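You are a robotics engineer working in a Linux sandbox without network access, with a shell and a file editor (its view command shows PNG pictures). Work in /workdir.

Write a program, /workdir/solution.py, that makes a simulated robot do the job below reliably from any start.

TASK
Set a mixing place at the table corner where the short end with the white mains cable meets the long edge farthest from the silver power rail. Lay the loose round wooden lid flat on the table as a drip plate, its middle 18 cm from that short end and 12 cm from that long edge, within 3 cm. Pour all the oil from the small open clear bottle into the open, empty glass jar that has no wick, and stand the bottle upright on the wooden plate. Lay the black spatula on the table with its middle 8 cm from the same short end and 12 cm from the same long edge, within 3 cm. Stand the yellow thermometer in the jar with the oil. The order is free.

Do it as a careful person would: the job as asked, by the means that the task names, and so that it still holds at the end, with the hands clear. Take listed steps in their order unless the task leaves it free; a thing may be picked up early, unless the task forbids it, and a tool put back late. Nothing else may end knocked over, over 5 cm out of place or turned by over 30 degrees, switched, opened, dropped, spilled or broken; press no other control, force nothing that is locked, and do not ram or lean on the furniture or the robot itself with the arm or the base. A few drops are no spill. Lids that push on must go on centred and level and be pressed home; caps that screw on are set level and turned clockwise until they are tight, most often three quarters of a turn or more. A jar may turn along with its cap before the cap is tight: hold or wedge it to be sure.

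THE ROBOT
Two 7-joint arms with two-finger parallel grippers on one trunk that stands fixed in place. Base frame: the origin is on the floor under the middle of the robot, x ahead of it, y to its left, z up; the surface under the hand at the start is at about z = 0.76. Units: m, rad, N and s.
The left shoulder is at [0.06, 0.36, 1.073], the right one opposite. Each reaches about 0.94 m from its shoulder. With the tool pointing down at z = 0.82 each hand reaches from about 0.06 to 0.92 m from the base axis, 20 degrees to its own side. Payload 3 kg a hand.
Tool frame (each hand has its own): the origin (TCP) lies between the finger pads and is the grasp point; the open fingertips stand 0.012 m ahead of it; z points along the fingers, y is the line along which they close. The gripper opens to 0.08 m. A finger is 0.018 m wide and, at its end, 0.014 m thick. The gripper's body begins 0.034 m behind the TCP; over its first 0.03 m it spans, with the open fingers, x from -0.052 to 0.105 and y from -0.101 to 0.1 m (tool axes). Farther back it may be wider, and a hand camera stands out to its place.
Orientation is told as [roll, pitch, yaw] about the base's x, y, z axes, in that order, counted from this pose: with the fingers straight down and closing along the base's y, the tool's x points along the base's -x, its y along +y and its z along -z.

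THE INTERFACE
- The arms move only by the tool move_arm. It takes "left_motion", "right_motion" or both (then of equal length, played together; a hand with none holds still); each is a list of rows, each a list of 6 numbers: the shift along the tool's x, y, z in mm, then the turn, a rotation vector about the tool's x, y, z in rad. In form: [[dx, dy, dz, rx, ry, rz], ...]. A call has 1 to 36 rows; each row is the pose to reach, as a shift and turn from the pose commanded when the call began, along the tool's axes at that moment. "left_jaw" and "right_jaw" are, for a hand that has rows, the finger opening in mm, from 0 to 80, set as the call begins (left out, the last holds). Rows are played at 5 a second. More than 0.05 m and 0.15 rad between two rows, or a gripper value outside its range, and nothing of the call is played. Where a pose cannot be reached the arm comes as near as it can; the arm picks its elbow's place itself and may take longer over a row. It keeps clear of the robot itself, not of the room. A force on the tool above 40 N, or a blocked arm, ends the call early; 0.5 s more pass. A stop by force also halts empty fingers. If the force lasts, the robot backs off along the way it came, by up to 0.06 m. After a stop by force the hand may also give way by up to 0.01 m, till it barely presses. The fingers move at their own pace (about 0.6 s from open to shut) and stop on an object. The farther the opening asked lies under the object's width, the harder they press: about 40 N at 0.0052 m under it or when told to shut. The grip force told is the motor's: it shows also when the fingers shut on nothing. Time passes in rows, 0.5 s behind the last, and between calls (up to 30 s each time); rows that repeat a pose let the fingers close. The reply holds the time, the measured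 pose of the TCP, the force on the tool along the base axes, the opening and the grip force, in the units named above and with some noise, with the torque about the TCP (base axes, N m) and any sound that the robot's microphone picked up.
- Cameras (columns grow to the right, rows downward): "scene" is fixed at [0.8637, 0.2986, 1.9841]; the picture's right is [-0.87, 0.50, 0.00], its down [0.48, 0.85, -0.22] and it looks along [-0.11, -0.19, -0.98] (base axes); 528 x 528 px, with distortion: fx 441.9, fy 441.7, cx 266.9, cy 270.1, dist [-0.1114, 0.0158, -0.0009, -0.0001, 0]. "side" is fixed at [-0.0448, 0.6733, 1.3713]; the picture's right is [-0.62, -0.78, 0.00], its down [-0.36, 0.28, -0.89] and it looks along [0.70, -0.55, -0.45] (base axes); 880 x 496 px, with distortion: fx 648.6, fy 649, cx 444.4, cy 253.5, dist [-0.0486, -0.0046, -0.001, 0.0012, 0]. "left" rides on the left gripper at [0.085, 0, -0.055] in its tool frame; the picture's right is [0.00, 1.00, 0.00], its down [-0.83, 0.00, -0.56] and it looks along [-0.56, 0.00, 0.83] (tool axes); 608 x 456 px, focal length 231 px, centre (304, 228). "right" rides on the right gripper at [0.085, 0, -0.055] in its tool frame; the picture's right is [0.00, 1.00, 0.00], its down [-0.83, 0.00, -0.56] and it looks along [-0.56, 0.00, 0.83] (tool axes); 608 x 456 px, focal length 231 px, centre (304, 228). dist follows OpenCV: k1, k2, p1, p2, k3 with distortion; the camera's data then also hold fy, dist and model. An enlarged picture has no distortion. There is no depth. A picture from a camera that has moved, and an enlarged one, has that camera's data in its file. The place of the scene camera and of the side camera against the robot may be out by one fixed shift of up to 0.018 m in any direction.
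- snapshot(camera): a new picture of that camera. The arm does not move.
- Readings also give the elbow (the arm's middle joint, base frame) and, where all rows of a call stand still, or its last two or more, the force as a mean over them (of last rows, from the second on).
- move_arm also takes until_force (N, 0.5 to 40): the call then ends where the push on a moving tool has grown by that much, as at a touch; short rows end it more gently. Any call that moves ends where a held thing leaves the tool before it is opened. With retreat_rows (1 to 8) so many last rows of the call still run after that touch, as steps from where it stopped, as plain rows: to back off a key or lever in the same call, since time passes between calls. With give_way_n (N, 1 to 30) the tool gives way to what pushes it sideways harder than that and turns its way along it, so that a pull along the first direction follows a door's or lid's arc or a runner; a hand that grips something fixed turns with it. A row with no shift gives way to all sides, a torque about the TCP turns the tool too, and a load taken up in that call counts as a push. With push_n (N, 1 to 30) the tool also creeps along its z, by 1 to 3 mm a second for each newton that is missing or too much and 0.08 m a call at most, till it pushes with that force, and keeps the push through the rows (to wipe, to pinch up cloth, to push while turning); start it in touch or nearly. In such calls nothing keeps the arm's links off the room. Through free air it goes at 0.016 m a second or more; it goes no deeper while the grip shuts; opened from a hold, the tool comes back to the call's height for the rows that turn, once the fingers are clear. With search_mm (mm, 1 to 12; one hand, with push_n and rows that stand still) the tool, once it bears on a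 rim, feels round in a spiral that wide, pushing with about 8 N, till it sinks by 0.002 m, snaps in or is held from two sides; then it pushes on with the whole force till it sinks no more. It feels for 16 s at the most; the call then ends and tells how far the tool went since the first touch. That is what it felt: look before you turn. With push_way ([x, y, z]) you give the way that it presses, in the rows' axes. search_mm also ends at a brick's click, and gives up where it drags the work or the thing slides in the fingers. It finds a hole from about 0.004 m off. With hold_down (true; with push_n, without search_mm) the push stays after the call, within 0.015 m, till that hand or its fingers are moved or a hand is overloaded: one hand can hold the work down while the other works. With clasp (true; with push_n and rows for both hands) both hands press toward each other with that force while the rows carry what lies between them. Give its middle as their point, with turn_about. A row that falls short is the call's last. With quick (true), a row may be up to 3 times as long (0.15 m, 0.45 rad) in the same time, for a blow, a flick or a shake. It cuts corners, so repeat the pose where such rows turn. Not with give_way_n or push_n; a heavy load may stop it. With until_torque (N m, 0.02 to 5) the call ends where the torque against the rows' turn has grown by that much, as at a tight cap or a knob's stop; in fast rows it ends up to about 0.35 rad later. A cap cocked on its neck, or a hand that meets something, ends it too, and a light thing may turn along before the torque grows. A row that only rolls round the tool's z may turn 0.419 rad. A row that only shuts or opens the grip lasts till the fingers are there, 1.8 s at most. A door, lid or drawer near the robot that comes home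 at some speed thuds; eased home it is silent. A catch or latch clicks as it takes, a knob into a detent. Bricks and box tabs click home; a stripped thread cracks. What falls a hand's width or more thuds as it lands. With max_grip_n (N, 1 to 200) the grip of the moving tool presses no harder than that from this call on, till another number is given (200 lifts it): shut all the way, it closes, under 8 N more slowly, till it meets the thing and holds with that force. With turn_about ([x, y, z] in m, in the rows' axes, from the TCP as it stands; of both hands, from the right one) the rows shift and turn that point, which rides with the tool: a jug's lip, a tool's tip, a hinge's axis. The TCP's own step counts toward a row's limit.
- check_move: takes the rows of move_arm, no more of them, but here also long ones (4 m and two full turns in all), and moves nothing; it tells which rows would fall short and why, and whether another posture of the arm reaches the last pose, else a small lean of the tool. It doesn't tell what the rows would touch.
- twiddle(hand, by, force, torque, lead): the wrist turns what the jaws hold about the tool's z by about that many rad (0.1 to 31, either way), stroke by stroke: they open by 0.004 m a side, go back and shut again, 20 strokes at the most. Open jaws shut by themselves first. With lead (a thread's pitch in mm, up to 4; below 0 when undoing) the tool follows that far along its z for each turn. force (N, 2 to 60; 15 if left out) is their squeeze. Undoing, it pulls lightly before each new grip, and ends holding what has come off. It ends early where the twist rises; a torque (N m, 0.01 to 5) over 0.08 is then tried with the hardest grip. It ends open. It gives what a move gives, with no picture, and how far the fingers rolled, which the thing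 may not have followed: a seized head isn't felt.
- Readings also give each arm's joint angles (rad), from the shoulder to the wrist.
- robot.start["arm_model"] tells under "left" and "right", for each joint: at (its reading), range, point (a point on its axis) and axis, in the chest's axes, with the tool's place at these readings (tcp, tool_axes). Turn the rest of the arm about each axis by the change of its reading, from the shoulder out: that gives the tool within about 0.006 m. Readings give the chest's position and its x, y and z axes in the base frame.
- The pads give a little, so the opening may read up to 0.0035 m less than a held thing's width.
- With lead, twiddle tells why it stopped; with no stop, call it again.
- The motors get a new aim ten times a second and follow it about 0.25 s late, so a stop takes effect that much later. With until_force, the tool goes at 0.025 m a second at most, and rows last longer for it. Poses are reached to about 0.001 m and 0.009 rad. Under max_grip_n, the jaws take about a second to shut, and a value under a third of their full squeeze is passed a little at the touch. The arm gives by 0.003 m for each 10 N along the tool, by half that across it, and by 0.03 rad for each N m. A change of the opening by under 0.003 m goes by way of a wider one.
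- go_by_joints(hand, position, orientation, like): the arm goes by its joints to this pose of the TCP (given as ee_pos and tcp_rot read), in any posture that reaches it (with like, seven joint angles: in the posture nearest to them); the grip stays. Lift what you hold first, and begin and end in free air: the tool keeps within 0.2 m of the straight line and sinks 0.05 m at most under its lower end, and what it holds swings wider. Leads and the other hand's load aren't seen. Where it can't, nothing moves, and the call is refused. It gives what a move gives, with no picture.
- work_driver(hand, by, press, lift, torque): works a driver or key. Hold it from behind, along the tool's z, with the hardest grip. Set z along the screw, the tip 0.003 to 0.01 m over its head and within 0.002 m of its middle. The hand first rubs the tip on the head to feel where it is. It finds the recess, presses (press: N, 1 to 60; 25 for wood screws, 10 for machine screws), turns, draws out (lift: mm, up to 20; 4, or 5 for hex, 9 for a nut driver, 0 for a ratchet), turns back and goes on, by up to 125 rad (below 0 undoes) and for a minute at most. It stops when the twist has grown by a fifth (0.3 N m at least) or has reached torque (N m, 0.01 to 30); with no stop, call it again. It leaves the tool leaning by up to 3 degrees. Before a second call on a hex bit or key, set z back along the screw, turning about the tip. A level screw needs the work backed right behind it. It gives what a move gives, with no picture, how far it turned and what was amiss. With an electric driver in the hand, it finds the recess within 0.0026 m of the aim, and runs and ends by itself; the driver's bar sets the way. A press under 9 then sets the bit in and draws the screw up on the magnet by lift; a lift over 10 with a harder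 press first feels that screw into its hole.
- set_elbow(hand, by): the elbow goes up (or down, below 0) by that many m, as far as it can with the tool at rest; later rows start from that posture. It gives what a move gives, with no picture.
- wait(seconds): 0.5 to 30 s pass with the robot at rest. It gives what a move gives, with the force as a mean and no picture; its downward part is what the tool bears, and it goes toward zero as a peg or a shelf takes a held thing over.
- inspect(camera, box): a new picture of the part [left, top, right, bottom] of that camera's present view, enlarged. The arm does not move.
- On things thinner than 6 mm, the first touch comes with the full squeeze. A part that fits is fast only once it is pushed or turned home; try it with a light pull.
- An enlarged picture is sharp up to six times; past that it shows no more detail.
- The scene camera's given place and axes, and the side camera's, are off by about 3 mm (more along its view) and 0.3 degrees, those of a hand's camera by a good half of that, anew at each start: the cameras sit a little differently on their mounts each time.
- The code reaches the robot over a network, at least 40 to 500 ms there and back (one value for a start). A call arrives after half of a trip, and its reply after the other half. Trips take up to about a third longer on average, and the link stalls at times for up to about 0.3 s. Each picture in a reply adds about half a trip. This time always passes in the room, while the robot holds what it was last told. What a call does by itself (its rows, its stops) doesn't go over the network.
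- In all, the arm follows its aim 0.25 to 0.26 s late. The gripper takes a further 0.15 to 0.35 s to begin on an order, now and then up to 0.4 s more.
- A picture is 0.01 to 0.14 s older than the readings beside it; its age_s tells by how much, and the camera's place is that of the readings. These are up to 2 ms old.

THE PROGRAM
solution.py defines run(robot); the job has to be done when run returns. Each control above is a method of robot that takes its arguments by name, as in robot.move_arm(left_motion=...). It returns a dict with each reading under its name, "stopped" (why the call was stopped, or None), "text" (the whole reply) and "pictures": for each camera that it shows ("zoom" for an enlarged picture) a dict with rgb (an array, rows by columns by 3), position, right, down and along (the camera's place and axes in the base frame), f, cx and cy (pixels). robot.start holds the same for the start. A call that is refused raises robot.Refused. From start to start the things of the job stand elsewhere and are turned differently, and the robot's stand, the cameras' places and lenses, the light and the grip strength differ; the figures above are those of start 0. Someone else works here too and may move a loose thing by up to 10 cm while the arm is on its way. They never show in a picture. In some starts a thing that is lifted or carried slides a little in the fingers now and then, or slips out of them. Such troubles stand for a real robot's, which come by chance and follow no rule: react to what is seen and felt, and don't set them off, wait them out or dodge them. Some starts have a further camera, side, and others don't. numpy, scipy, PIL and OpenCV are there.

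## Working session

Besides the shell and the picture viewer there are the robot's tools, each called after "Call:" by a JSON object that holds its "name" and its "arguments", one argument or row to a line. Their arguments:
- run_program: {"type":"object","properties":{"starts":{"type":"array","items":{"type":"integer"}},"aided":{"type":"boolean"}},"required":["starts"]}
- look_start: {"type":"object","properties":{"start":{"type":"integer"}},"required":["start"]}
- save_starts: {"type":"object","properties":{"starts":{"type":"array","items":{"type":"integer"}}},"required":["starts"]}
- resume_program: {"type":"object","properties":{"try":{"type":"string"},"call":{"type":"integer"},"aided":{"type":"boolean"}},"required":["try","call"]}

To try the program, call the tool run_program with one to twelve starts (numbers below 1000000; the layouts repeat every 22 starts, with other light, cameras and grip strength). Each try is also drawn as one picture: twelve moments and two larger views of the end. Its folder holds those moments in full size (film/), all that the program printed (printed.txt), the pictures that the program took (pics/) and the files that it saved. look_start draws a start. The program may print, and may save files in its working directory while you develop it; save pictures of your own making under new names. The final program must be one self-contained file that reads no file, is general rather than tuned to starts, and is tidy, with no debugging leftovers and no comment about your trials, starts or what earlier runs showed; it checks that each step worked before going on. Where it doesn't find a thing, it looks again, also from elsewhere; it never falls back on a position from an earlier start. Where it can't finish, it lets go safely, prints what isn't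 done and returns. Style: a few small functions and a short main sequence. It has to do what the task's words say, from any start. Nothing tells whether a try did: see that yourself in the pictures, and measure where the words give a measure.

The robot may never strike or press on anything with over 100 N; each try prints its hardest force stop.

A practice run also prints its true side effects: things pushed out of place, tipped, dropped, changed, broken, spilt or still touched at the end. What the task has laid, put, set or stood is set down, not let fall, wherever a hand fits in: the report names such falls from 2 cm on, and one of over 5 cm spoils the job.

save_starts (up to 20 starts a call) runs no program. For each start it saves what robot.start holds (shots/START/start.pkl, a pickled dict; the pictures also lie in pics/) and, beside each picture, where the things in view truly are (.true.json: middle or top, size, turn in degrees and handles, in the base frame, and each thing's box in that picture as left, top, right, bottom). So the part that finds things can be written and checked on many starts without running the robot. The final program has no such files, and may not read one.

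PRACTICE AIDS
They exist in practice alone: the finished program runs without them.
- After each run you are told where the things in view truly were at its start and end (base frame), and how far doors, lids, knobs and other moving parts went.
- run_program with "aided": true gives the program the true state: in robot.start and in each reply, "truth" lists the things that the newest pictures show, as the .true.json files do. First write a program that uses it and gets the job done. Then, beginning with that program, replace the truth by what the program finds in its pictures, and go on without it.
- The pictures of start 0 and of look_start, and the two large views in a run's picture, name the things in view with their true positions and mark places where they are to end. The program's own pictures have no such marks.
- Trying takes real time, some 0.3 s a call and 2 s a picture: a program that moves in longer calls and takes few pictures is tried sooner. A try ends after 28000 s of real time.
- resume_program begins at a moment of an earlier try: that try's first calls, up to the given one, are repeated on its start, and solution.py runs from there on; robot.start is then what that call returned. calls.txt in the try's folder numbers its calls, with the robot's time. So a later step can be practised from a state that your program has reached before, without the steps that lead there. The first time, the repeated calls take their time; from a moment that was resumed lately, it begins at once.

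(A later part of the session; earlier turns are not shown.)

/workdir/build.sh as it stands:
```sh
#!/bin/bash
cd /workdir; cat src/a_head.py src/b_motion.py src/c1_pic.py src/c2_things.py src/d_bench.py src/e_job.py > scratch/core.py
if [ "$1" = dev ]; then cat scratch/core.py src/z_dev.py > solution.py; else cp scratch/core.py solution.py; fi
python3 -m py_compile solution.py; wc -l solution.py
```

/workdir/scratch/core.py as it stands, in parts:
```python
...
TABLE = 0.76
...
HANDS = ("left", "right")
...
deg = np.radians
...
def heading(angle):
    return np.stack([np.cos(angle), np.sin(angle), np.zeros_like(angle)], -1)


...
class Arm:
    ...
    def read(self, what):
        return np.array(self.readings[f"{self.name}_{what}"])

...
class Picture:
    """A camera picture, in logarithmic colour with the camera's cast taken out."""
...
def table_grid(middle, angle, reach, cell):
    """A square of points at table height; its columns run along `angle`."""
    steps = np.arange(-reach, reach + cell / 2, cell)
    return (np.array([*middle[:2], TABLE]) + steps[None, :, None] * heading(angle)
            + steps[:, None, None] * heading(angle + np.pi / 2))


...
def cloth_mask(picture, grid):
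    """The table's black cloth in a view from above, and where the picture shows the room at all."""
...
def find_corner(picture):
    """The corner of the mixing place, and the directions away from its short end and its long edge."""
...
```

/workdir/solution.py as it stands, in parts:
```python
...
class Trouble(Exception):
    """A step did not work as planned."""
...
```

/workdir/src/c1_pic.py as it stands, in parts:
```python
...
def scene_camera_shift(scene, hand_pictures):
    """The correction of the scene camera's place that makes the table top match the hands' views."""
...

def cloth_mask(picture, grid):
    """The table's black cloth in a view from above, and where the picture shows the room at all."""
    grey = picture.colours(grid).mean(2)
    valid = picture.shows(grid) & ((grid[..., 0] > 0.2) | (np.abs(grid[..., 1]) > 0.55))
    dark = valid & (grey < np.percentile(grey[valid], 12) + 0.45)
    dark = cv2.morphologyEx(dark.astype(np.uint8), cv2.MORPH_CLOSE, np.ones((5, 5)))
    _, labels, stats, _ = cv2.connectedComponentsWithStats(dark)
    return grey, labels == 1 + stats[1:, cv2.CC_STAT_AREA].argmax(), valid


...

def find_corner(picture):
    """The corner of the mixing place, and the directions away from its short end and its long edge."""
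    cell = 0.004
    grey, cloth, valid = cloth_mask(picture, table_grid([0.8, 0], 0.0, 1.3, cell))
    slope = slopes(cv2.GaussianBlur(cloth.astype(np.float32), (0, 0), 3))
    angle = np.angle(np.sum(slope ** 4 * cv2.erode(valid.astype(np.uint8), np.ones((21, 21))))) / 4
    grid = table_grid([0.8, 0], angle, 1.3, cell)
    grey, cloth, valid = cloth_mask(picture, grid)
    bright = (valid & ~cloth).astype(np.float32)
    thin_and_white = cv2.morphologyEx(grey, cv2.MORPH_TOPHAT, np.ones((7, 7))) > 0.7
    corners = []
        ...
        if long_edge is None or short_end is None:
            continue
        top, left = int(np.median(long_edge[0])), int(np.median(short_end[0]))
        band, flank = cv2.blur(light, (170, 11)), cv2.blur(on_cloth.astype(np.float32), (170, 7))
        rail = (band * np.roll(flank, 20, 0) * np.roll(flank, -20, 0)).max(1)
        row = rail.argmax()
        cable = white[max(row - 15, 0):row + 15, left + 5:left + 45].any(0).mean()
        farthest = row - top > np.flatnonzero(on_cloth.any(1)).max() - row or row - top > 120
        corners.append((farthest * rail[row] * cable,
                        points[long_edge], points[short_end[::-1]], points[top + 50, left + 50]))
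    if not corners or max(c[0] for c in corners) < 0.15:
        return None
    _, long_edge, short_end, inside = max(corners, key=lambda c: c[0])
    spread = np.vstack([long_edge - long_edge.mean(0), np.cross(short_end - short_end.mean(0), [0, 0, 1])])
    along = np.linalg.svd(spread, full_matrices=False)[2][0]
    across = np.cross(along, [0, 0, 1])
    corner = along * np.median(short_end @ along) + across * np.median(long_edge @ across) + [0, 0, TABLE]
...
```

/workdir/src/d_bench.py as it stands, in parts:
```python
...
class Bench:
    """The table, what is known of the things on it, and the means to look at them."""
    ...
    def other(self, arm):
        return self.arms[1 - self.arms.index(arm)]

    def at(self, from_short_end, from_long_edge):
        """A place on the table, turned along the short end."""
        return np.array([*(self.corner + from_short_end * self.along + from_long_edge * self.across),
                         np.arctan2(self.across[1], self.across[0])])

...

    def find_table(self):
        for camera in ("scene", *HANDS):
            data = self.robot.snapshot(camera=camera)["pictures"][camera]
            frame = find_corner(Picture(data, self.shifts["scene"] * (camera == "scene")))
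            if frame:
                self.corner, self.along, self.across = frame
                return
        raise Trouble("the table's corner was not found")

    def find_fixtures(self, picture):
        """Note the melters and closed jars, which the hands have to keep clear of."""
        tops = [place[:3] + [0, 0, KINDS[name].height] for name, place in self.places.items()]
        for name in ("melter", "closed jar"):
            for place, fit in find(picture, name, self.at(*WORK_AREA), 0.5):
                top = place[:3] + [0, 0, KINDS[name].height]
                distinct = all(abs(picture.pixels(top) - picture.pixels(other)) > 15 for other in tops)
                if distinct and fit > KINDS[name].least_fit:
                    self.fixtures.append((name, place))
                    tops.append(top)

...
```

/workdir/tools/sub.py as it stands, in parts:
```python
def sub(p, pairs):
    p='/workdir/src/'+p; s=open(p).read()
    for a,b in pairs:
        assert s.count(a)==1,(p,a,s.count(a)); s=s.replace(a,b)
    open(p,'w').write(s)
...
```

```bash
cd /workdir; cat > tools/measure.py <<'E'
import numpy as np
def show(R):
    for s,(top,yaw,lid,sp,bo,jar,th) in R.items():
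        a=np.radians(yaw)+np.pi; u=np.array([np.cos(a),np.sin(a)]); v=np.array([u[1],-u[0]]); c=np.array(top)-0.99*u-0.341*v
        f=lambda p:np.array([(p-c)@u,(p-c)@v])*100
        print(s,'lid',f(lid).round(1),'spat',f(sp).round(1),'miss',round(np.linalg.norm(f(lid)-[18,12]),1),round(np.linalg.norm(f(sp)-[8,12]),1),'bottle mm',round(1000*np.hypot(*np.subtract(lid,bo))),'th-jar mm',round(1000*np.hypot(*np.subtract(jar,th))))
E
cd tools; python3 - <<'E'
from measure import show
A=(1.167,.417)
show({110:(A,-135,(.437,-.002),(.364,-.075),(.44,-.002),(.47,.147),(.457,.13)),
111:((1.238,.417),-135,(.51,-.001),(.438,-.076),(.508,-.002),(.592,.055),(.594,.035)),
112:((1.202,.382),-135,(.474,-.034),(.404,-.107),(.476,-.034),(.54,.132),(.521,.122)),
113:((1.132,.382),-135,(.403,-.039),(.334,-.109),(.403,-.043),(.459,.127),(.44,.117)),
114:(A,-135,(.439,-.002),(.369,-.066),(.447,.008),(.481,.154),(.478,.133)),
115:(A,-135,(.438,.003),(.369,-.071),(.437,.002),(.504,.149),(.495,.13)),
116:((1.167,.346),-135,(.436,-.07),(.363,-.144),(.434,-.077),(.506,.079),(.495,.062)),
117:(A,-135,(.441,-.004),(.37,-.073),(.446,.001),(.514,.103),(.506,.084)),
118:(A,-135,(.437,.002),(.358,-.063),(.438,.004),(.616,.08),(.595,.076)),
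119:((1.238,.417),-135,(.51,-.004),(.442,-.077),(.51,-.005),(.565,.173),(.56,.153)),
120:(A,-135,(.441,.001),(.374,-.069),(.441,0),(.559,.111),(.542,.1)),
121:((1.202,.452),-135,(.449,.005),(.378,-.068),(.451,.003),(.548,.145),(.54,.127))})
E
ls ../runs/025_start121/pics | grep png | head -8; head -10 ../runs/025_start121/calls.txt
```

```text
110 lid [17.8 12.1] spat [ 7.4 12.1] miss 0.3 0.6 bottle mm 3 th-jar mm 21
111 lid [18.  12.2] spat [ 7.6 12.4] miss 0.2 0.6 bottle mm 2 th-jar mm 20
112 lid [18.1 12. ] spat [ 8.  12.3] miss 0.1 0.3 bottle mm 2 th-jar mm 21
113 lid [17.7 12.3] spat [ 7.9 12.4] miss 0.5 0.4 bottle mm 4 th-jar mm 21
114 lid [17.9 12.3] spat [ 8.4 11.8] miss 0.3 0.5 bottle mm 13 th-jar mm 21
115 lid [18.2 11.8] spat [ 8.1 12.2] miss 0.2 0.2 bottle mm 1 th-jar mm 21
116 lid [17.9 11.8] spat [ 7.5 11.9] miss 0.2 0.5 bottle mm 7 th-jar mm 20
117 lid [17.9 12.5] spat [ 8.  12.4] miss 0.5 0.4 bottle mm 7 th-jar mm 21
118 lid [18.  11.8] spat [ 7.9 10.8] miss 0.2 1.2 bottle mm 2 th-jar mm 21
119 lid [17.8 12.4] spat [ 7.8 12.7] miss 0.5 0.8 bottle mm 1 th-jar mm 21
120 lid [18.2 12.2] spat [ 8.6 12.4] miss 0.3 0.7 bottle mm 1 th-jar mm 20
121 lid [14.1 12.5] spat [ 4.  12.6] miss 3.9 4.1 bottle mm 3 th-jar mm 20
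000_left.png
000_right.png
000_scene.png
000_side.png
009_scene.png
010_left.png
011_right.png
012_zoom.png
1 0.6 s check_move
2 3.8 s move_arm
3 5.3 s set_elbow
4 5.3 s check_move
5 8.8 s move_arm
6 10.4 s set_elbow
7 10.5 s snapshot
8 10.7 s snapshot
9 11.0 s snapshot
10 11.3 s inspect
```

View /workdir/runs/025_start121/pics/008_scene.png

```text
The path /workdir/runs/025_start121/pics/008_scene.png does not exist. Please provide a valid path.
```

```bash
cd /workdir; cat > /tmp/c.py <<'E'
import sys,json,glob; sys.path.insert(0,'/workdir/tools'); sys.path.insert(0,'/workdir/scratch')
from core import *
def load(f):
    d=json.load(open(f[:-4]+'.json')); d['rgb']=cv2.imread(f)[...,::-1].copy(); return d
if __name__=='__main__':
    D='/workdir/runs/025_start121/pics/'; ims=[]
    for n in ('009_scene','010_left','011_right'):
        d=load(D+n+'.png'); P=Picture(d); r=find_corner(P); print(n,r and np.round(r[0],3))
        grid=table_grid([0.8,0],deg(45),1.3,0.004); grey,cloth,valid=cloth_mask(P,grid)
        im=cv2.resize(d['rgb'][...,::-1],(500,int(500*d['rgb'].shape[0]/d['rgb'].shape[1]))); im=cv2.copyMakeBorder(im,0,500-im.shape[0],0,0,0)
        g=np.clip((grey-3)*90,0,255).astype(np.uint8); m=np.dstack([g,g,np.where(cloth,160,g)]).astype(np.uint8)
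        ims.append(np.vstack([im,cv2.resize(m,(500,500))]))
    cv2.imwrite('/workdir/view/a.png',np.hstack(ims))
E
python3 /tmp/c.py; for d in runs/02[345]_*; do echo -n "$(grep -c snapshot $d/calls.txt) "; done
```

```text
009_scene None
010_left None
011_right [ 0.236 -0.037  0.76 ]
1 1 1 1 1 1 1 1 1 1 1 1 1 1 1 1 1 1 1 1 1 1 1 1 1 1 1 3 
```

View /workdir/view/a.png

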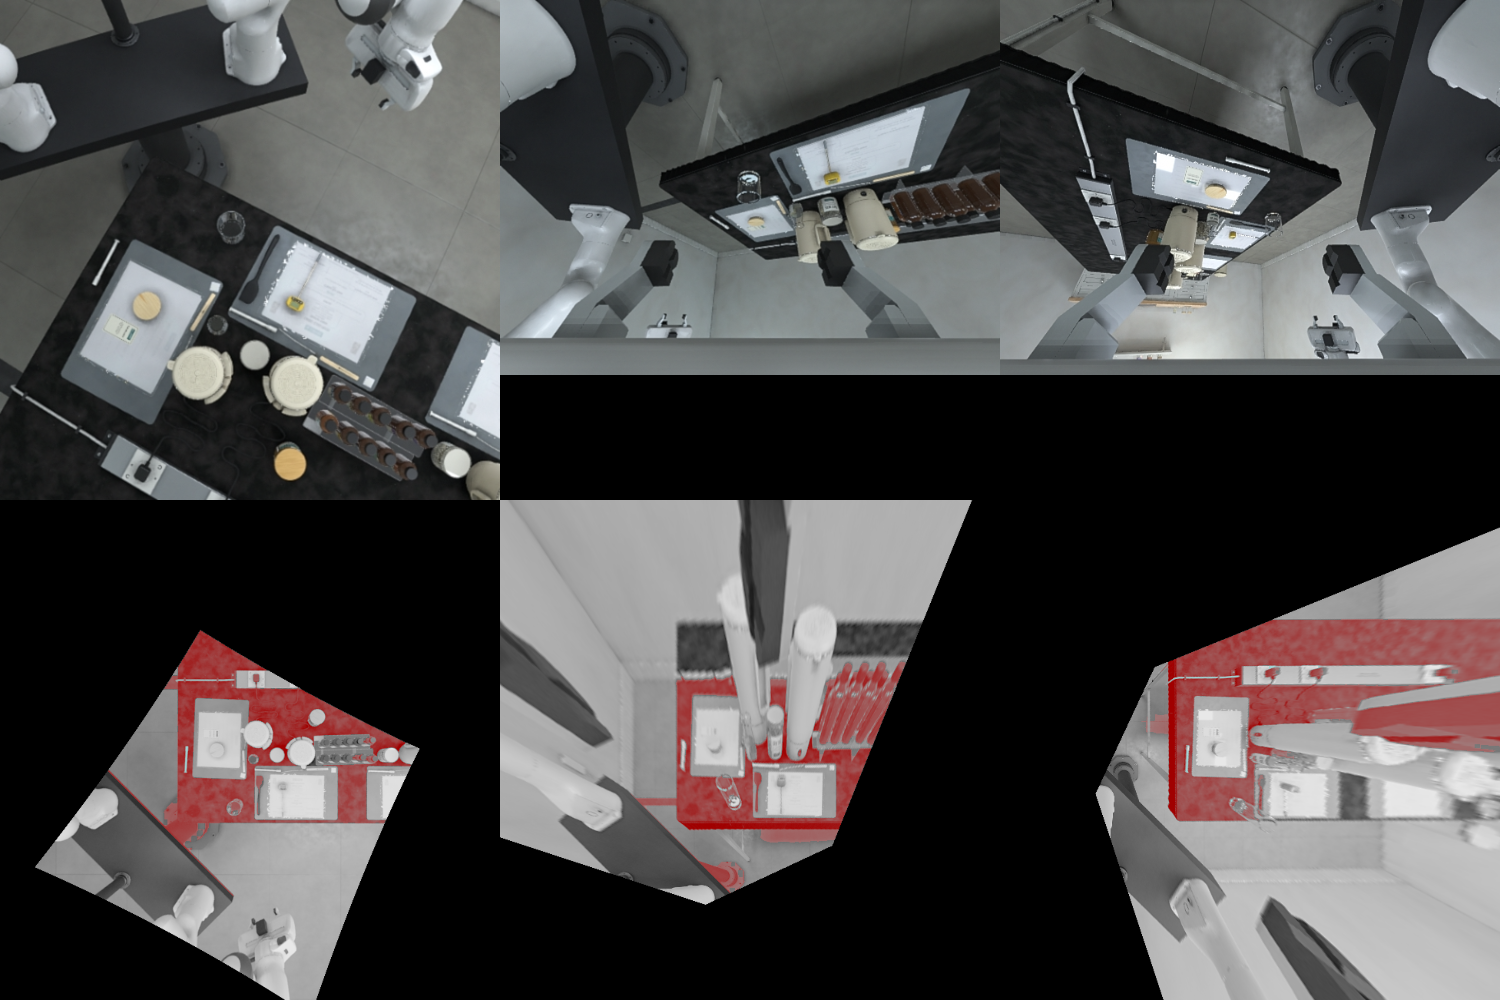

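Call:
{"name": "save_starts", "arguments": {
  "starts": [200,201,202,203,204,205,206,207,208,209,210,211,212,213,214,215,216,217,218,219]
}}

```text
shots/200: start.pkl, pics/000_scene.true.json, pics/000_right.true.json, pics/000_left.true.json, pics/000_side.true.json
shots/201: start.pkl, pics/000_scene.true.json, pics/000_right.true.json, pics/000_left.true.json, pics/000_side.true.json
shots/202: start.pkl, pics/000_scene.true.json, pics/000_right.true.json, pics/000_left.true.json, pics/000_side.true.json
shots/203: start.pkl, pics/000_scene.true.json, pics/000_right.true.json, pics/000_left.true.json, pics/000_side.true.json
shots/204: start.pkl, pics/000_scene.true.json, pics/000_right.true.json, pics/000_left.true.json, pics/000_side.true.json
shots/205: start.pkl, pics/000_scene.true.json, pics/000_right.true.json, pics/000_left.true.json, pics/000_side.true.json
shots/206: start.pkl, pics/000_scene.true.json, pics/000_right.true.json, pics/000_left.true.json, pics/000_side.true.json
shots/207: start.pkl, pics/000_scene.true.json, pics/000_right.true.json, pics/000_left.true.json, pics/000_side.true.json
shots/208: start.pkl, pics/000_scene.true.json, pics/000_right.true.json, pics/000_left.true.json, pics/000_side.true.json
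shots/209: start.pkl, pics/000_scene.true.json, pics/000_right.true.json, pics/000_left.true.json, pics/000_side.true.json
shots/210: start.pkl, pics/000_scene.true.json, pics/000_right.true.json, pics/000_left.true.json, pics/000_side.true.json
shots/211: start.pkl, pics/000_scene.true.json, pics/000_right.true.json, pics/000_left.true.json, pics/000_side.true.json
shots/212: start.pkl, pics/000_scene.true.json, pics/000_right.true.json, pics/000_left.true.json, pics/000_side.true.json
shots/213: start.pkl, pics/000_scene.true.json, pics/000_right.true.json, pics/000_left.true.json, pics/000_side.true.json
shots/214: start.pkl, pics/000_scene.true.json, pics/000_right.true.json, pics/000_left.true.json, pics/000_side.true.json
shots/215: start.pkl, pics/000_scene.true.json, pics/000_right.true.json, pics/000_left.true.json, pics/000_side.true.json
shots/216: start.pkl, pics/000_scene.true.json, pics/000_right.true.json, pics/000_left.true.json, pics/000_side.true.json
shots/217: start.pkl, pics/000_scene.true.json, pics/000_right.true.json, pics/000_left.true.json, pics/000_side.true.json
shots/218: start.pkl, pics/000_scene.true.json, pics/000_right.true.json, pics/000_left.true.json, pics/000_side.true.json
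shots/219: start.pkl, pics/000_scene.true.json, pics/000_right.true.json, pics/000_left.true.json, pics/000_side.true.json
```

```bash
cd /workdir; cp -r src scratch/src_v1; cat > /tmp/edit6.py <<'E'
import sys; sys.path.insert(0,'/workdir/tools')
from sub import *
s=open('/workdir/src/c1_pic.py').read()
i=s.index('        corners.append((farthest')
s=s[:i]+'''        frame = corner_frame(picture, points[long_edge], points[short_end[::-1]], points[top + 50, left + 50])
        corners.append((farthest * rail[row] * cable, frame))
    return sorted(corners, key=lambda corner: -corner[0])


'''
s=s.replace('''def find_corner(picture):
    """The corner of the mixing place, and the directions away from its short end and its long edge."""
''','''def corner_frame(picture, long_edge, short_end, inside):
    """The corner between two edges of the cloth, and the directions away from the short end and the long edge.

    From beyond an edge, a camera sees the hem of the cloth that hangs down there instead.
    """
    spread = np.vstack([long_edge - long_edge.mean(0), np.cross(short_end - short_end.mean(0), [0, 0, 1])])
    along = np.linalg.svd(spread, full_matrices=False)[2][0]
    corner, ways = np.array([0, 0, TABLE]), []
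    for edge, way in ((short_end, along), (long_edge, np.cross(along, [0, 0, 1]))):
        ways.append(way * np.sign((inside - edge.mean(0)) @ way))
        seen = np.median(edge @ ways[-1])
        beyond = max(0, seen - picture.position @ ways[-1])
        corner = corner + ways[-1] * (seen + beyond * HEM / (picture.position[2] - TABLE))
    return np.array([corner, *ways])


def find_corners(picture):
    """Each way to read a corner in view, and how well rail and cable mark it as the mixing place; best first."""
''').replace('''def cloth_mask(''','''HEM = 0.0


def cloth_mask(''')
open('/workdir/src/c1_pic.py','w').write(s)
E
python3 /tmp/edit6.py; cat src/a_head.py src/b_motion.py src/c1_pic.py src/c2_things.py src/d_bench.py src/e_job.py > scratch/core.py
cat > tools/corners.py <<'E'
import sys,json,glob,re,os,pickle; sys.path.insert(0,'/workdir/scratch')
from core import *
def load(f):
    d=json.load(open(f[:-4]+'.json')); d['rgb']=cv2.imread(f)[...,::-1].copy(); return d
def true_frame(start):
    for s in range(start%22,220,22):
        for f in glob.glob(f'/workdir/shots/{s}/pics/*scene*.true.json'):
            t=[x for x in json.load(open(f))['things'] if 'table' in x['name']][0]; a=deg(t['yaw'])+np.pi; u=heading(a); v=heading(a-np.pi/2)
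            return np.array([np.array([*t['top'][:2],TABLE])-0.99*u-0.341*v,u,v])
def cases():
    seen=set()
    for d in sorted(glob.glob('/workdir/runs/0[12]*'))[::-1]:
        s=int(d.split('start')[1]); fs=[f for f in sorted(glob.glob(d+'/pics/0[01]*_scene.png')) if '000_' not in f]
        if fs and s not in seen: seen.add(s); yield s,'parked',d,fs[0]
    for d in glob.glob('/workdir/shots/*'):
        s=int(d.split('/')[-1])
        if s not in seen: yield s,'start',d,glob.glob(d+'/pics/*scene.png')[0]
out=[]
for s,how,d,f in cases():
    T=true_frame(s); H=[glob.glob(d+f'/pics/000*{h}.png')[0] for h in HANDS]
    shift=scene_camera_shift(Picture(load(glob.glob(d+'/pics/000*scene.png')[0])),[Picture(load(h)) for h in H])
    for nm,g in [(how,f)]+[('hand',h) for h in H]+[('parkedhand',h) for h in glob.glob(d+'/pics/01[01]_[lr]*.png')]:
        P=Picture(load(g),shift*(nm==how)); out.append((s,nm,P.position,T,find_corners(P)))
pickle.dump(out,open('/tmp/corners.pkl','wb'))
E
cat > tools/corners2.py <<'E'
import pickle,numpy as np
out=pickle.load(open('/tmp/corners.pkl','rb'))
for kind in ('parked','start','hand','parkedhand'):
    R=[]
    for s,nm,pos,T,C in out:
        if nm!=kind: continue
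        ok=[(f,F) for f,F in C if np.abs(F-T).max()<0.1]; bad=max([f for f,F in C if np.abs(F-T).max()>=0.1],default=0)
        e=(T[1:]@(ok[0][1][0]-T[0])) if ok else [np.nan]*2; b=np.maximum(0,T[1:]@(T[0]-pos))/(pos[2]-.76)
        R.append((s,ok[0][0] if ok else -1,bad,*e,*b))
    R=np.array(R); print(kind,len(R),'no right frame',R[R[:,1]<0,0][:12],'right<.15:',(R[:,1]<.15).sum(),'lowest',[(int(a),round(b,2)) for a,b in R[np.argsort(R[:,1])][:,:2].tolist() if b>=0][:6],'highest wrong',[(int(r[0]),round(r[2],2),round(r[1],2)) for r in R[np.argsort(-R[:,2])][:4].tolist()])
    G=R[R[:,1]>=0]
    for k in (0,1):
        for lo,hi in ((0,1e-9),(1e-9,.1),(.1,.2),(.2,.35),(.35,2)):
            m=(G[:,5+k]>=lo)&(G[:,5+k]<hi)
            if m.any(): print('   ',('short','long')[k],f'beyond {G[m,5+k].mean():.2f} n{m.sum()} err mm',np.round(1000*np.percentile(G[m,3+k],[0,50,100])))
E
time python3 tools/corners.py; python3 tools/corners2.py
```

```text
parked 70 no right frame [] right<.15: 1 lowest [(121, 0.0), (116, 0.65), (4, 0.66), (28, 0.69), (34, 0.71), (48, 0.72)] highest wrong [(28, 0.15, 0.69), (116, 0.13, 0.65), (48, 0.12, 0.72), (2, 0.09, 0.91)]
    short beyond 0.00 n70 err mm [-6. -1.  5.]
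    long beyond 0.00 n70 err mm [-4.  2. 10.]
start 22 no right frame [] right<.15: 0 lowest [(219, 0.19), (212, 0.62), (213, 0.73), (204, 0.74), (214, 0.8), (205, 0.81)] highest wrong [(205, 0.12, 0.81), (213, 0.09, 0.73), (219, 0.08, 0.19), (211, 0.06, 0.96)]
    short beyond 0.00 n22 err mm [-4. -0.  4.]
    long beyond 0.00 n22 err mm [-6.  2.  8.]
hand 184 no right frame [120. 120. 117. 116. 115. 114. 113. 112. 110. 110. 109. 109.] right<.15: 112 lowest [(19, 0.0), (11, 0.0), (107, 0.0), (107, 0.0), (41, 0.0), (41, 0.0)] highest wrong [(27, 0.93, -1.0), (49, 0.91, -1.0), (1, 0.81, -1.0), (25, 0.8, -1.0)]
    short beyond 0.00 n71 err mm [-8. -1. 11.]
    short beyond 0.02 n8 err mm [-9. -6. -3.]
    long beyond 0.00 n62 err mm [-3.  3. 10.]
    long beyond 0.05 n8 err mm [-12.  -7.  -3.]
    long beyond 0.15 n6 err mm [-18. -11.  -8.]
    long beyond 0.27 n2 err mm [-24. -20. -16.]
    long beyond 0.41 n1 err mm [-21. -21. -21.]
parkedhand 7 no right frame [] right<.15: 6 lowest [(7, 0.0), (5, 0.0), (2, 0.01), (4, 0.02), (121, 0.04), (9, 0.04)] highest wrong [(121, 0.12, 0.91), (121, 0.04, 0.04), (9, 0.0, 0.04), (7, 0.0, 0.0)]
    short beyond 0.00 n6 err mm [-6. -2.  0.]
    short beyond 0.85 n1 err mm [-39. -39. -39.]
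    long beyond 0.00 n6 err mm [4. 6. 7.]
    long beyond 0.88 n1 err mm [-101. -101. -101.]
real	1m12.733s
user	0m58.628s
sys	0m4.079s
```

```bash
cd /workdir; python3 - <<'E'
import pickle,numpy as np
out=pickle.load(open('/tmp/corners.pkl','rb'))
same=lambda F,T:np.abs(F[1:]-T[1:]).max()<0.2
W=[];S={}
for s,nm,pos,T,C in out:
    if nm!='hand': continue
    good=max([f for f,F in C if same(F,T)],default=0); bad=max([f for f,F in C if not same(F,T)],default=0); W.append((round(bad,2),round(good,2),s)); S.setdefault(s,[]).append((good,bad))
print('highest wrong-direction fits',[(float(a),float(b),s) for a,b,s in sorted(W)[::-1][:8]])
g=np.array([sum(x[0] for x in v) for v in S.values()]); print('right-direction sum of both start pictures',np.round(np.percentile(g,[0,5,10,25,50]),2))
for s,nm,pos,T,C in out:
    if s in (27,49,121) and nm in('hand','parkedhand') and C: print(s,nm,np.round(pos,2),round(C[0][0],2),same(C[0][1],T),np.round(T[1:]@(C[0][1][0]-T[0]),3))
E
```

```text
highest wrong-direction fits [(0.44, 0.93, 27), (0.26, 0.48, 118), (0.18, 0.88, 212), (0.18, 0.49, 46), (0.18, 0.0, 1), (0.15, 0.0, 207), (0.13, 0.0, 42), (0.12, 0.11, 9)]
right-direction sum of both start pictures [0.   0.   0.   0.02 0.8 ]
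121 hand [0.39 0.24 1.18] 0.04 False [0.004 1.039]
121 hand [ 0.51 -0.15  1.19] 0.96 True [-0.003  0.001]
121 parkedhand [ 0.39 -0.59  1.14] 0.91 True [-0.039  0.004]
121 parkedhand [0.39 0.59 1.14] 0.04 False [0.005 1.041]
49 hand [0.49 0.26 1.25] 0.0 False [-0.328  1.369]
49 hand [ 0.48 -0.22  1.17] 0.91 True [-0.   0.3]
27 hand [0.53 0.33 1.23] 0.0 False [1.137 1.126]
27 hand [ 0.54 -0.2   1.17] 0.93 True [-0.003  0.297]
```

```bash
cd /workdir; cat > /tmp/edit7.py <<'E'
import sys; sys.path.insert(0,'/workdir/tools')
from sub import *
sub('c1_pic.py',[('HEM = 0.0\n','HEM = 0.047\n'),
('''    return sorted(corners, key=lambda corner: -corner[0])
''','''    return corners
'''),
('''mark it as the mixing place; best first."""''','''mark it as the mixing place."""''')])
s=open('/workdir/src/d_bench.py').read()
i=s.index('    def find_table(self):'); j=s.index('    def find_fixtures')
s=s[:i]+'''    def snapshot(self, camera):
        return Picture(self.robot.snapshot(camera=camera)["pictures"][camera], self.shifts["scene"] * (camera == "scene"))

    def find_table(self):
        """One picture after another votes on which corner is meant; the first that shows it tells where it is."""
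        def votes(frame):
            return sum(fit for fit, other in corners if np.abs(other[1:] - frame[1:]).max() < 0.2)

        corners = []
        for picture in itertools.chain(map(self.snapshot, ("scene", "right", "left")), map(self.cameras.get, HANDS)):
            corners += find_corners(picture)
            best = max((frame for _, frame in corners), key=votes, default=None)
            if corners and votes(best) > 0.4:
                self.corner, self.along, self.across = best
                return
        raise Trouble("the table's corner was not found")

'''+s[j:]
open('/workdir/src/d_bench.py','w').write(s)
E
python3 /tmp/edit7.py; ./build.sh; awk 'length>125{print FNR": "length}' solution.py; python3 - <<'E'
import sys; sys.path.insert(0,'/tmp')
from c import *
D='/workdir/runs/025_start121/pics/'; F=dict(scene='009_scene',left='010_left',right='011_right')
class R:
    def snapshot(s,camera): print('snapshot',camera); return {'pictures':{camera:load(D+F[camera]+'.png')}}
b=Bench.__new__(Bench); b.robot=R(); b.cameras={n:Picture(load(D+f'000_{n}.png')) for n in ('scene',*HANDS)}
b.shifts={'scene':scene_camera_shift(b.cameras['scene'],[b.cameras[n] for n in HANDS])}
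b.find_table(); print(b.at(.18,.12).round(3),b.at(.08,.12).round(3),'true lid goal 0.473 0.033')
fit,fr=max(find_corners(b.snapshot('right')),key=lambda c:c[0]); print('right hand alone',(fr[0]+.18*fr[1]+.12*fr[2]).round(3))
E
./build.sh dev
```

```text
1203 solution.py
snapshot scene
snapshot right
[ 0.474  0.034  0.76  -0.782] [ 0.403 -0.037  0.76  -0.782] true lid goal 0.473 0.033
snapshot right
right hand alone [0.473 0.029 0.76 ]
1276 solution.py
```

```bash
cd /workdir; ./build.sh; cp solution.py scratch/solution_v2.py; grep -c -i -E "truth|pickle|_say" solution.py
```

```text
1203 solution.py
0
```

Call:
{"name": "run_program", "arguments": {
  "starts": [121,219],
  "aided": true
}}

```text
start 121: the program ran to its end; ended at 259 s after 141 calls; force stops 0; side effects: none; picture: runs/027_start121/film.png
truly, at the start (base frame, m): wooden lid middle [0.679, -0.127, 0.771], turned -135.0 degrees; class table top [1.202, 0.452, 0.76], turned -135.0 degrees; oil bottle middle [0.781, 0.039, 0.805], turned -43.0 degrees; candle jar middle [0.547, 0.144, 0.8], turned 177.0 degrees; spatula middle [0.67, 0.194, 0.765], turned -45.0 degrees; thermometer middle [0.737, 0.296, 0.775], turned -135.0 degrees; jar top [0.547, 0.144, 0.77], turned 177.0 degrees; bottle stand middle [1.141, 0.327, 0.78], turned 43.0 degrees; melter lid middle [0.875, -0.029, 0.938], turned -127.0 degrees; wick tube middle [0.531, -0.208, 0.766], turned -132.0 degrees; laminated menu middle [0.721, -0.158, 0.761], turned -43.0 degrees; laminated guide middle [0.725, -0.16, 0.762], turned -44.0 degrees; care card middle [0.717, -0.212, 0.762], turned -43.0 degrees; work mat middle [0.733, -0.159, 0.76], turned -43.0 degrees; probe cap middle [0.685, 0.348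, 0.766], turned -135.0 degrees; wick holder middle [0.735, 0.009, 0.762], turned -48.0 degrees
truly, at the end (base frame, m): wooden lid middle [0.473, 0.034, 0.768], turned -144.0 degrees; class table top [1.202, 0.452, 0.76], turned -135.0 degrees; oil bottle middle [0.474, 0.03, 0.822], turned 28.0 degrees; candle jar middle [0.547, 0.145, 0.8], turned 177.0 degrees; spatula middle [0.403, -0.037, 0.764], turned -47.0 degrees; thermometer middle [0.54, 0.126, 0.843], turned 155.0 degrees; jar top [0.547, 0.145, 0.77], turned 177.0 degrees; bottle stand middle [1.141, 0.327, 0.78], turned 43.0 degrees
truly, parts that move: melter handle turns from 0 (shut) to 132 (open) degrees: 0 at the start, 0 to 0 on the way, 0 at the end; melter heat switch turns from 0 (shut) to 14 (open) degrees: -0 at the start, -0 to -0 on the way, -0 at the end; power button slides from 0 (shut) to 1 (open) mm: -0 at the start, -0 to -0 on the way, -0 at the end; unit button slides from 0 (shut) to 1 (open) mm: -0 at the start, -0 to -0 on the way, -0 at the end; melter handle turns from 0 (shut) to 132 (open) degrees: 0 at the start, 0 to 0 on the way, 0 at the end; melter handle turns from 0 (shut) to 132 (open) degrees: 0 at the start, 0 to 0 on the way, 0 at the end; melter handle turns from 0 (shut) to 132 (open) degrees: 0 at the start, 0 to 0 on the way, 0 at the end
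The mixing place is set.

start 219: the program ran to its end; ended at 167 s after 100 calls; force stops 0; side effects: jar/cap on the floor; picture: runs/027_start219/film.png
truly, at the start (base frame, m): wooden lid middle [0.643, -0.163, 0.771], turned -135.0 degrees; class table top [1.167, 0.417, 0.76], turned -135.0 degrees; oil bottle middle [0.746, 0.004, 0.805], turned -43.0 degrees; candle jar middle [0.503, 0.156, 0.8], turned -23.0 degrees; spatula middle [0.606, 0.187, 0.765], turned -45.0 degrees; thermometer middle [0.702, 0.26, 0.775], turned -135.0 degrees; jar top [0.503, 0.156, 0.77], turned -23.0 degrees; bottle stand middle [1.269, 0.191, 0.78], turned -135.0 degrees; melter lid middle [0.839, -0.065, 0.938], turned -127.0 degrees; melter lid middle [0.925, 0.15, 0.938], turned 124.0 degrees; probe cap middle [0.649, 0.312, 0.766], turned -135.0 degrees; laminated guide middle [0.765, 0.297, 0.761], turned -134.0 degrees; laminated menu middle [0.769, 0.295, 0.762], turned -134.0 degrees; screw lid middle [0.844, 0.073, 0.84], turned -152.0 degrees; work mat middle [0.778, 0.283, 0.76], turned -135.0 degrees; melter handle middle [0.848, 0.005, 0.875], turned to 0.0 degrees (shut 0.0, open 132.0)
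truly, at the end (base frame, m): wooden lid middle [0.444, 0.149, 0.008], turned 45.0 degrees; class table top [1.167, 0.417, 0.76], turned -135.0 degrees; oil bottle middle [0.746, 0.004, 0.805], turned -43.0 degrees; candle jar middle [0.503, 0.156, 0.8], turned -23.0 degrees; spatula middle [0.368, -0.07, 0.764], turned -47.0 degrees; thermometer middle [0.701, 0.26, 0.775], turned -135.0 degrees; jar top [0.503, 0.156, 0.77], turned -23.0 degrees; bottle stand middle [1.269, 0.191, 0.78], turned -135.0 degrees; wick tube middle [0.496, -0.244, 0.766], turned -132.0 degrees
truly, parts that move: melter handle turns from 0 (shut) to 132 (open) degrees: 0 at the start, 0 to 0 on the way, 0 at the end; melter heat switch turns from 0 (shut) to 14 (open) degrees: -0 at the start, -0 to -0 on the way, -0 at the end; melter handle turns from 0 (shut) to 132 (open) degrees: 0 at the start, 0 to 0 on the way, 0 at the end; melter handle turns from 0 (shut) to 132 (open) degrees: 0 at the start, 0 to 0 on the way, 0 at the end; power button slides from 0 (shut) to 1 (open) mm: -0 at the start, -0 to -0 on the way, -0 at the end; unit button slides from 0 (shut) to 1 (open) mm: -0 at the start, -0 to -0 on the way, -0 at the end
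Not done: lid, bottle, thermometer.
```

```bash
cd /workdir; ls; ls runs | tail -30; cat runs/027_start219/calls.txt | head -120; cat runs/027_start219/printed.txt
```

```text
__pycache__
build.sh
pics
runs
scratch
shots
solution.py
src
start0
tools
view
023_start44
023_start45
023_start46
023_start47
023_start48
023_start49
024_start100
024_start101
024_start102
024_start103
024_start104
024_start105
024_start106
024_start107
024_start108
024_start109
025_start110
025_start111
025_start112
025_start113
025_start114
025_start115
025_start116
025_start117
025_start118
025_start119
025_start120
025_start121
027_start121
027_start219
1 0.6 s check_move
2 3.9 s move_arm
3 5.0 s set_elbow
4 5.2 s check_move
5 8.5 s move_arm
6 9.6 s set_elbow
7 9.8 s snapshot
8 10.2 s inspect
9 19.1 s check_move
10 20.2 s move_arm
11 23.6 s move_arm
12 23.8 s inspect
13 26.5 s move_arm
14 26.7 s inspect
15 29.1 s move_arm
16 29.3 s inspect
17 32.8 s move_arm
18 35.3 s move_arm
19 35.5 s inspect
20 35.9 s inspect
21 36.7 s check_move
22 41.5 s move_arm
23 42.6 s move_arm
24 47.1 s move_arm
25 49.6 s move_arm
26 51.9 s move_arm
27 55.2 s move_arm
28 55.4 s inspect
29 55.7 s check_move
30 59.8 s move_arm
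31 61.3 s set_elbow
32 61.5 s inspect
33 61.9 s inspect
34 62.3 s inspect
35 62.6 s inspect
36 63.0 s check_move
37 66.9 s move_arm
38 67.0 s inspect
39 67.5 s check_move
40 67.7 s check_move
41 71.5 s move_arm
42 72.7 s set_elbow
43 72.9 s check_move
44 76.4 s move_arm
45 76.5 s inspect
46 77.0 s check_move
47 80.4 s move_arm
48 81.4 s set_elbow
49 81.6 s check_move
50 84.9 s move_arm
51 85.1 s inspect
52 85.5 s check_move
53 89.0 s move_arm
54 90.0 s set_elbow
55 92.3 s check_move
56 94.3 s move_arm
57 97.7 s move_arm
58 97.9 s inspect
59 101.1 s move_arm
60 101.2 s inspect
61 103.5 s move_arm
62 103.7 s inspect
63 107.2 s move_arm
64 109.7 s move_arm
65 109.9 s inspect
66 110.4 s inspect
67 111.0 s check_move
68 118.4 s move_arm
69 119.5 s move_arm
70 123.3 s move_arm
71 125.8 s move_arm
72 128.1 s move_arm
73 131.6 s move_arm
74 131.8 s inspect
75 132.4 s check_move
76 137.9 s move_arm
77 139.1 s set_elbow
78 139.2 s inspect
79 139.7 s inspect
80 140.1 s inspect
81 140.4 s inspect
82 140.9 s check_move
83 144.6 s move_arm
84 144.7 s inspect
85 145.2 s check_move
86 145.3 s check_move
87 149.2 s move_arm
88 150.2 s set_elbow
89 150.4 s check_move
90 153.8 s move_arm
91 154.0 s inspect
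92 154.4 s check_move
93 157.9 s move_arm
94 158.9 s set_elbow
95 159.1 s check_move
96 162.4 s move_arm
97 162.6 s inspect
98 163.0 s check_move
99 166.3 s move_arm
100 167.3 s set_elbow
Not done: lid, bottle, thermometer.
```

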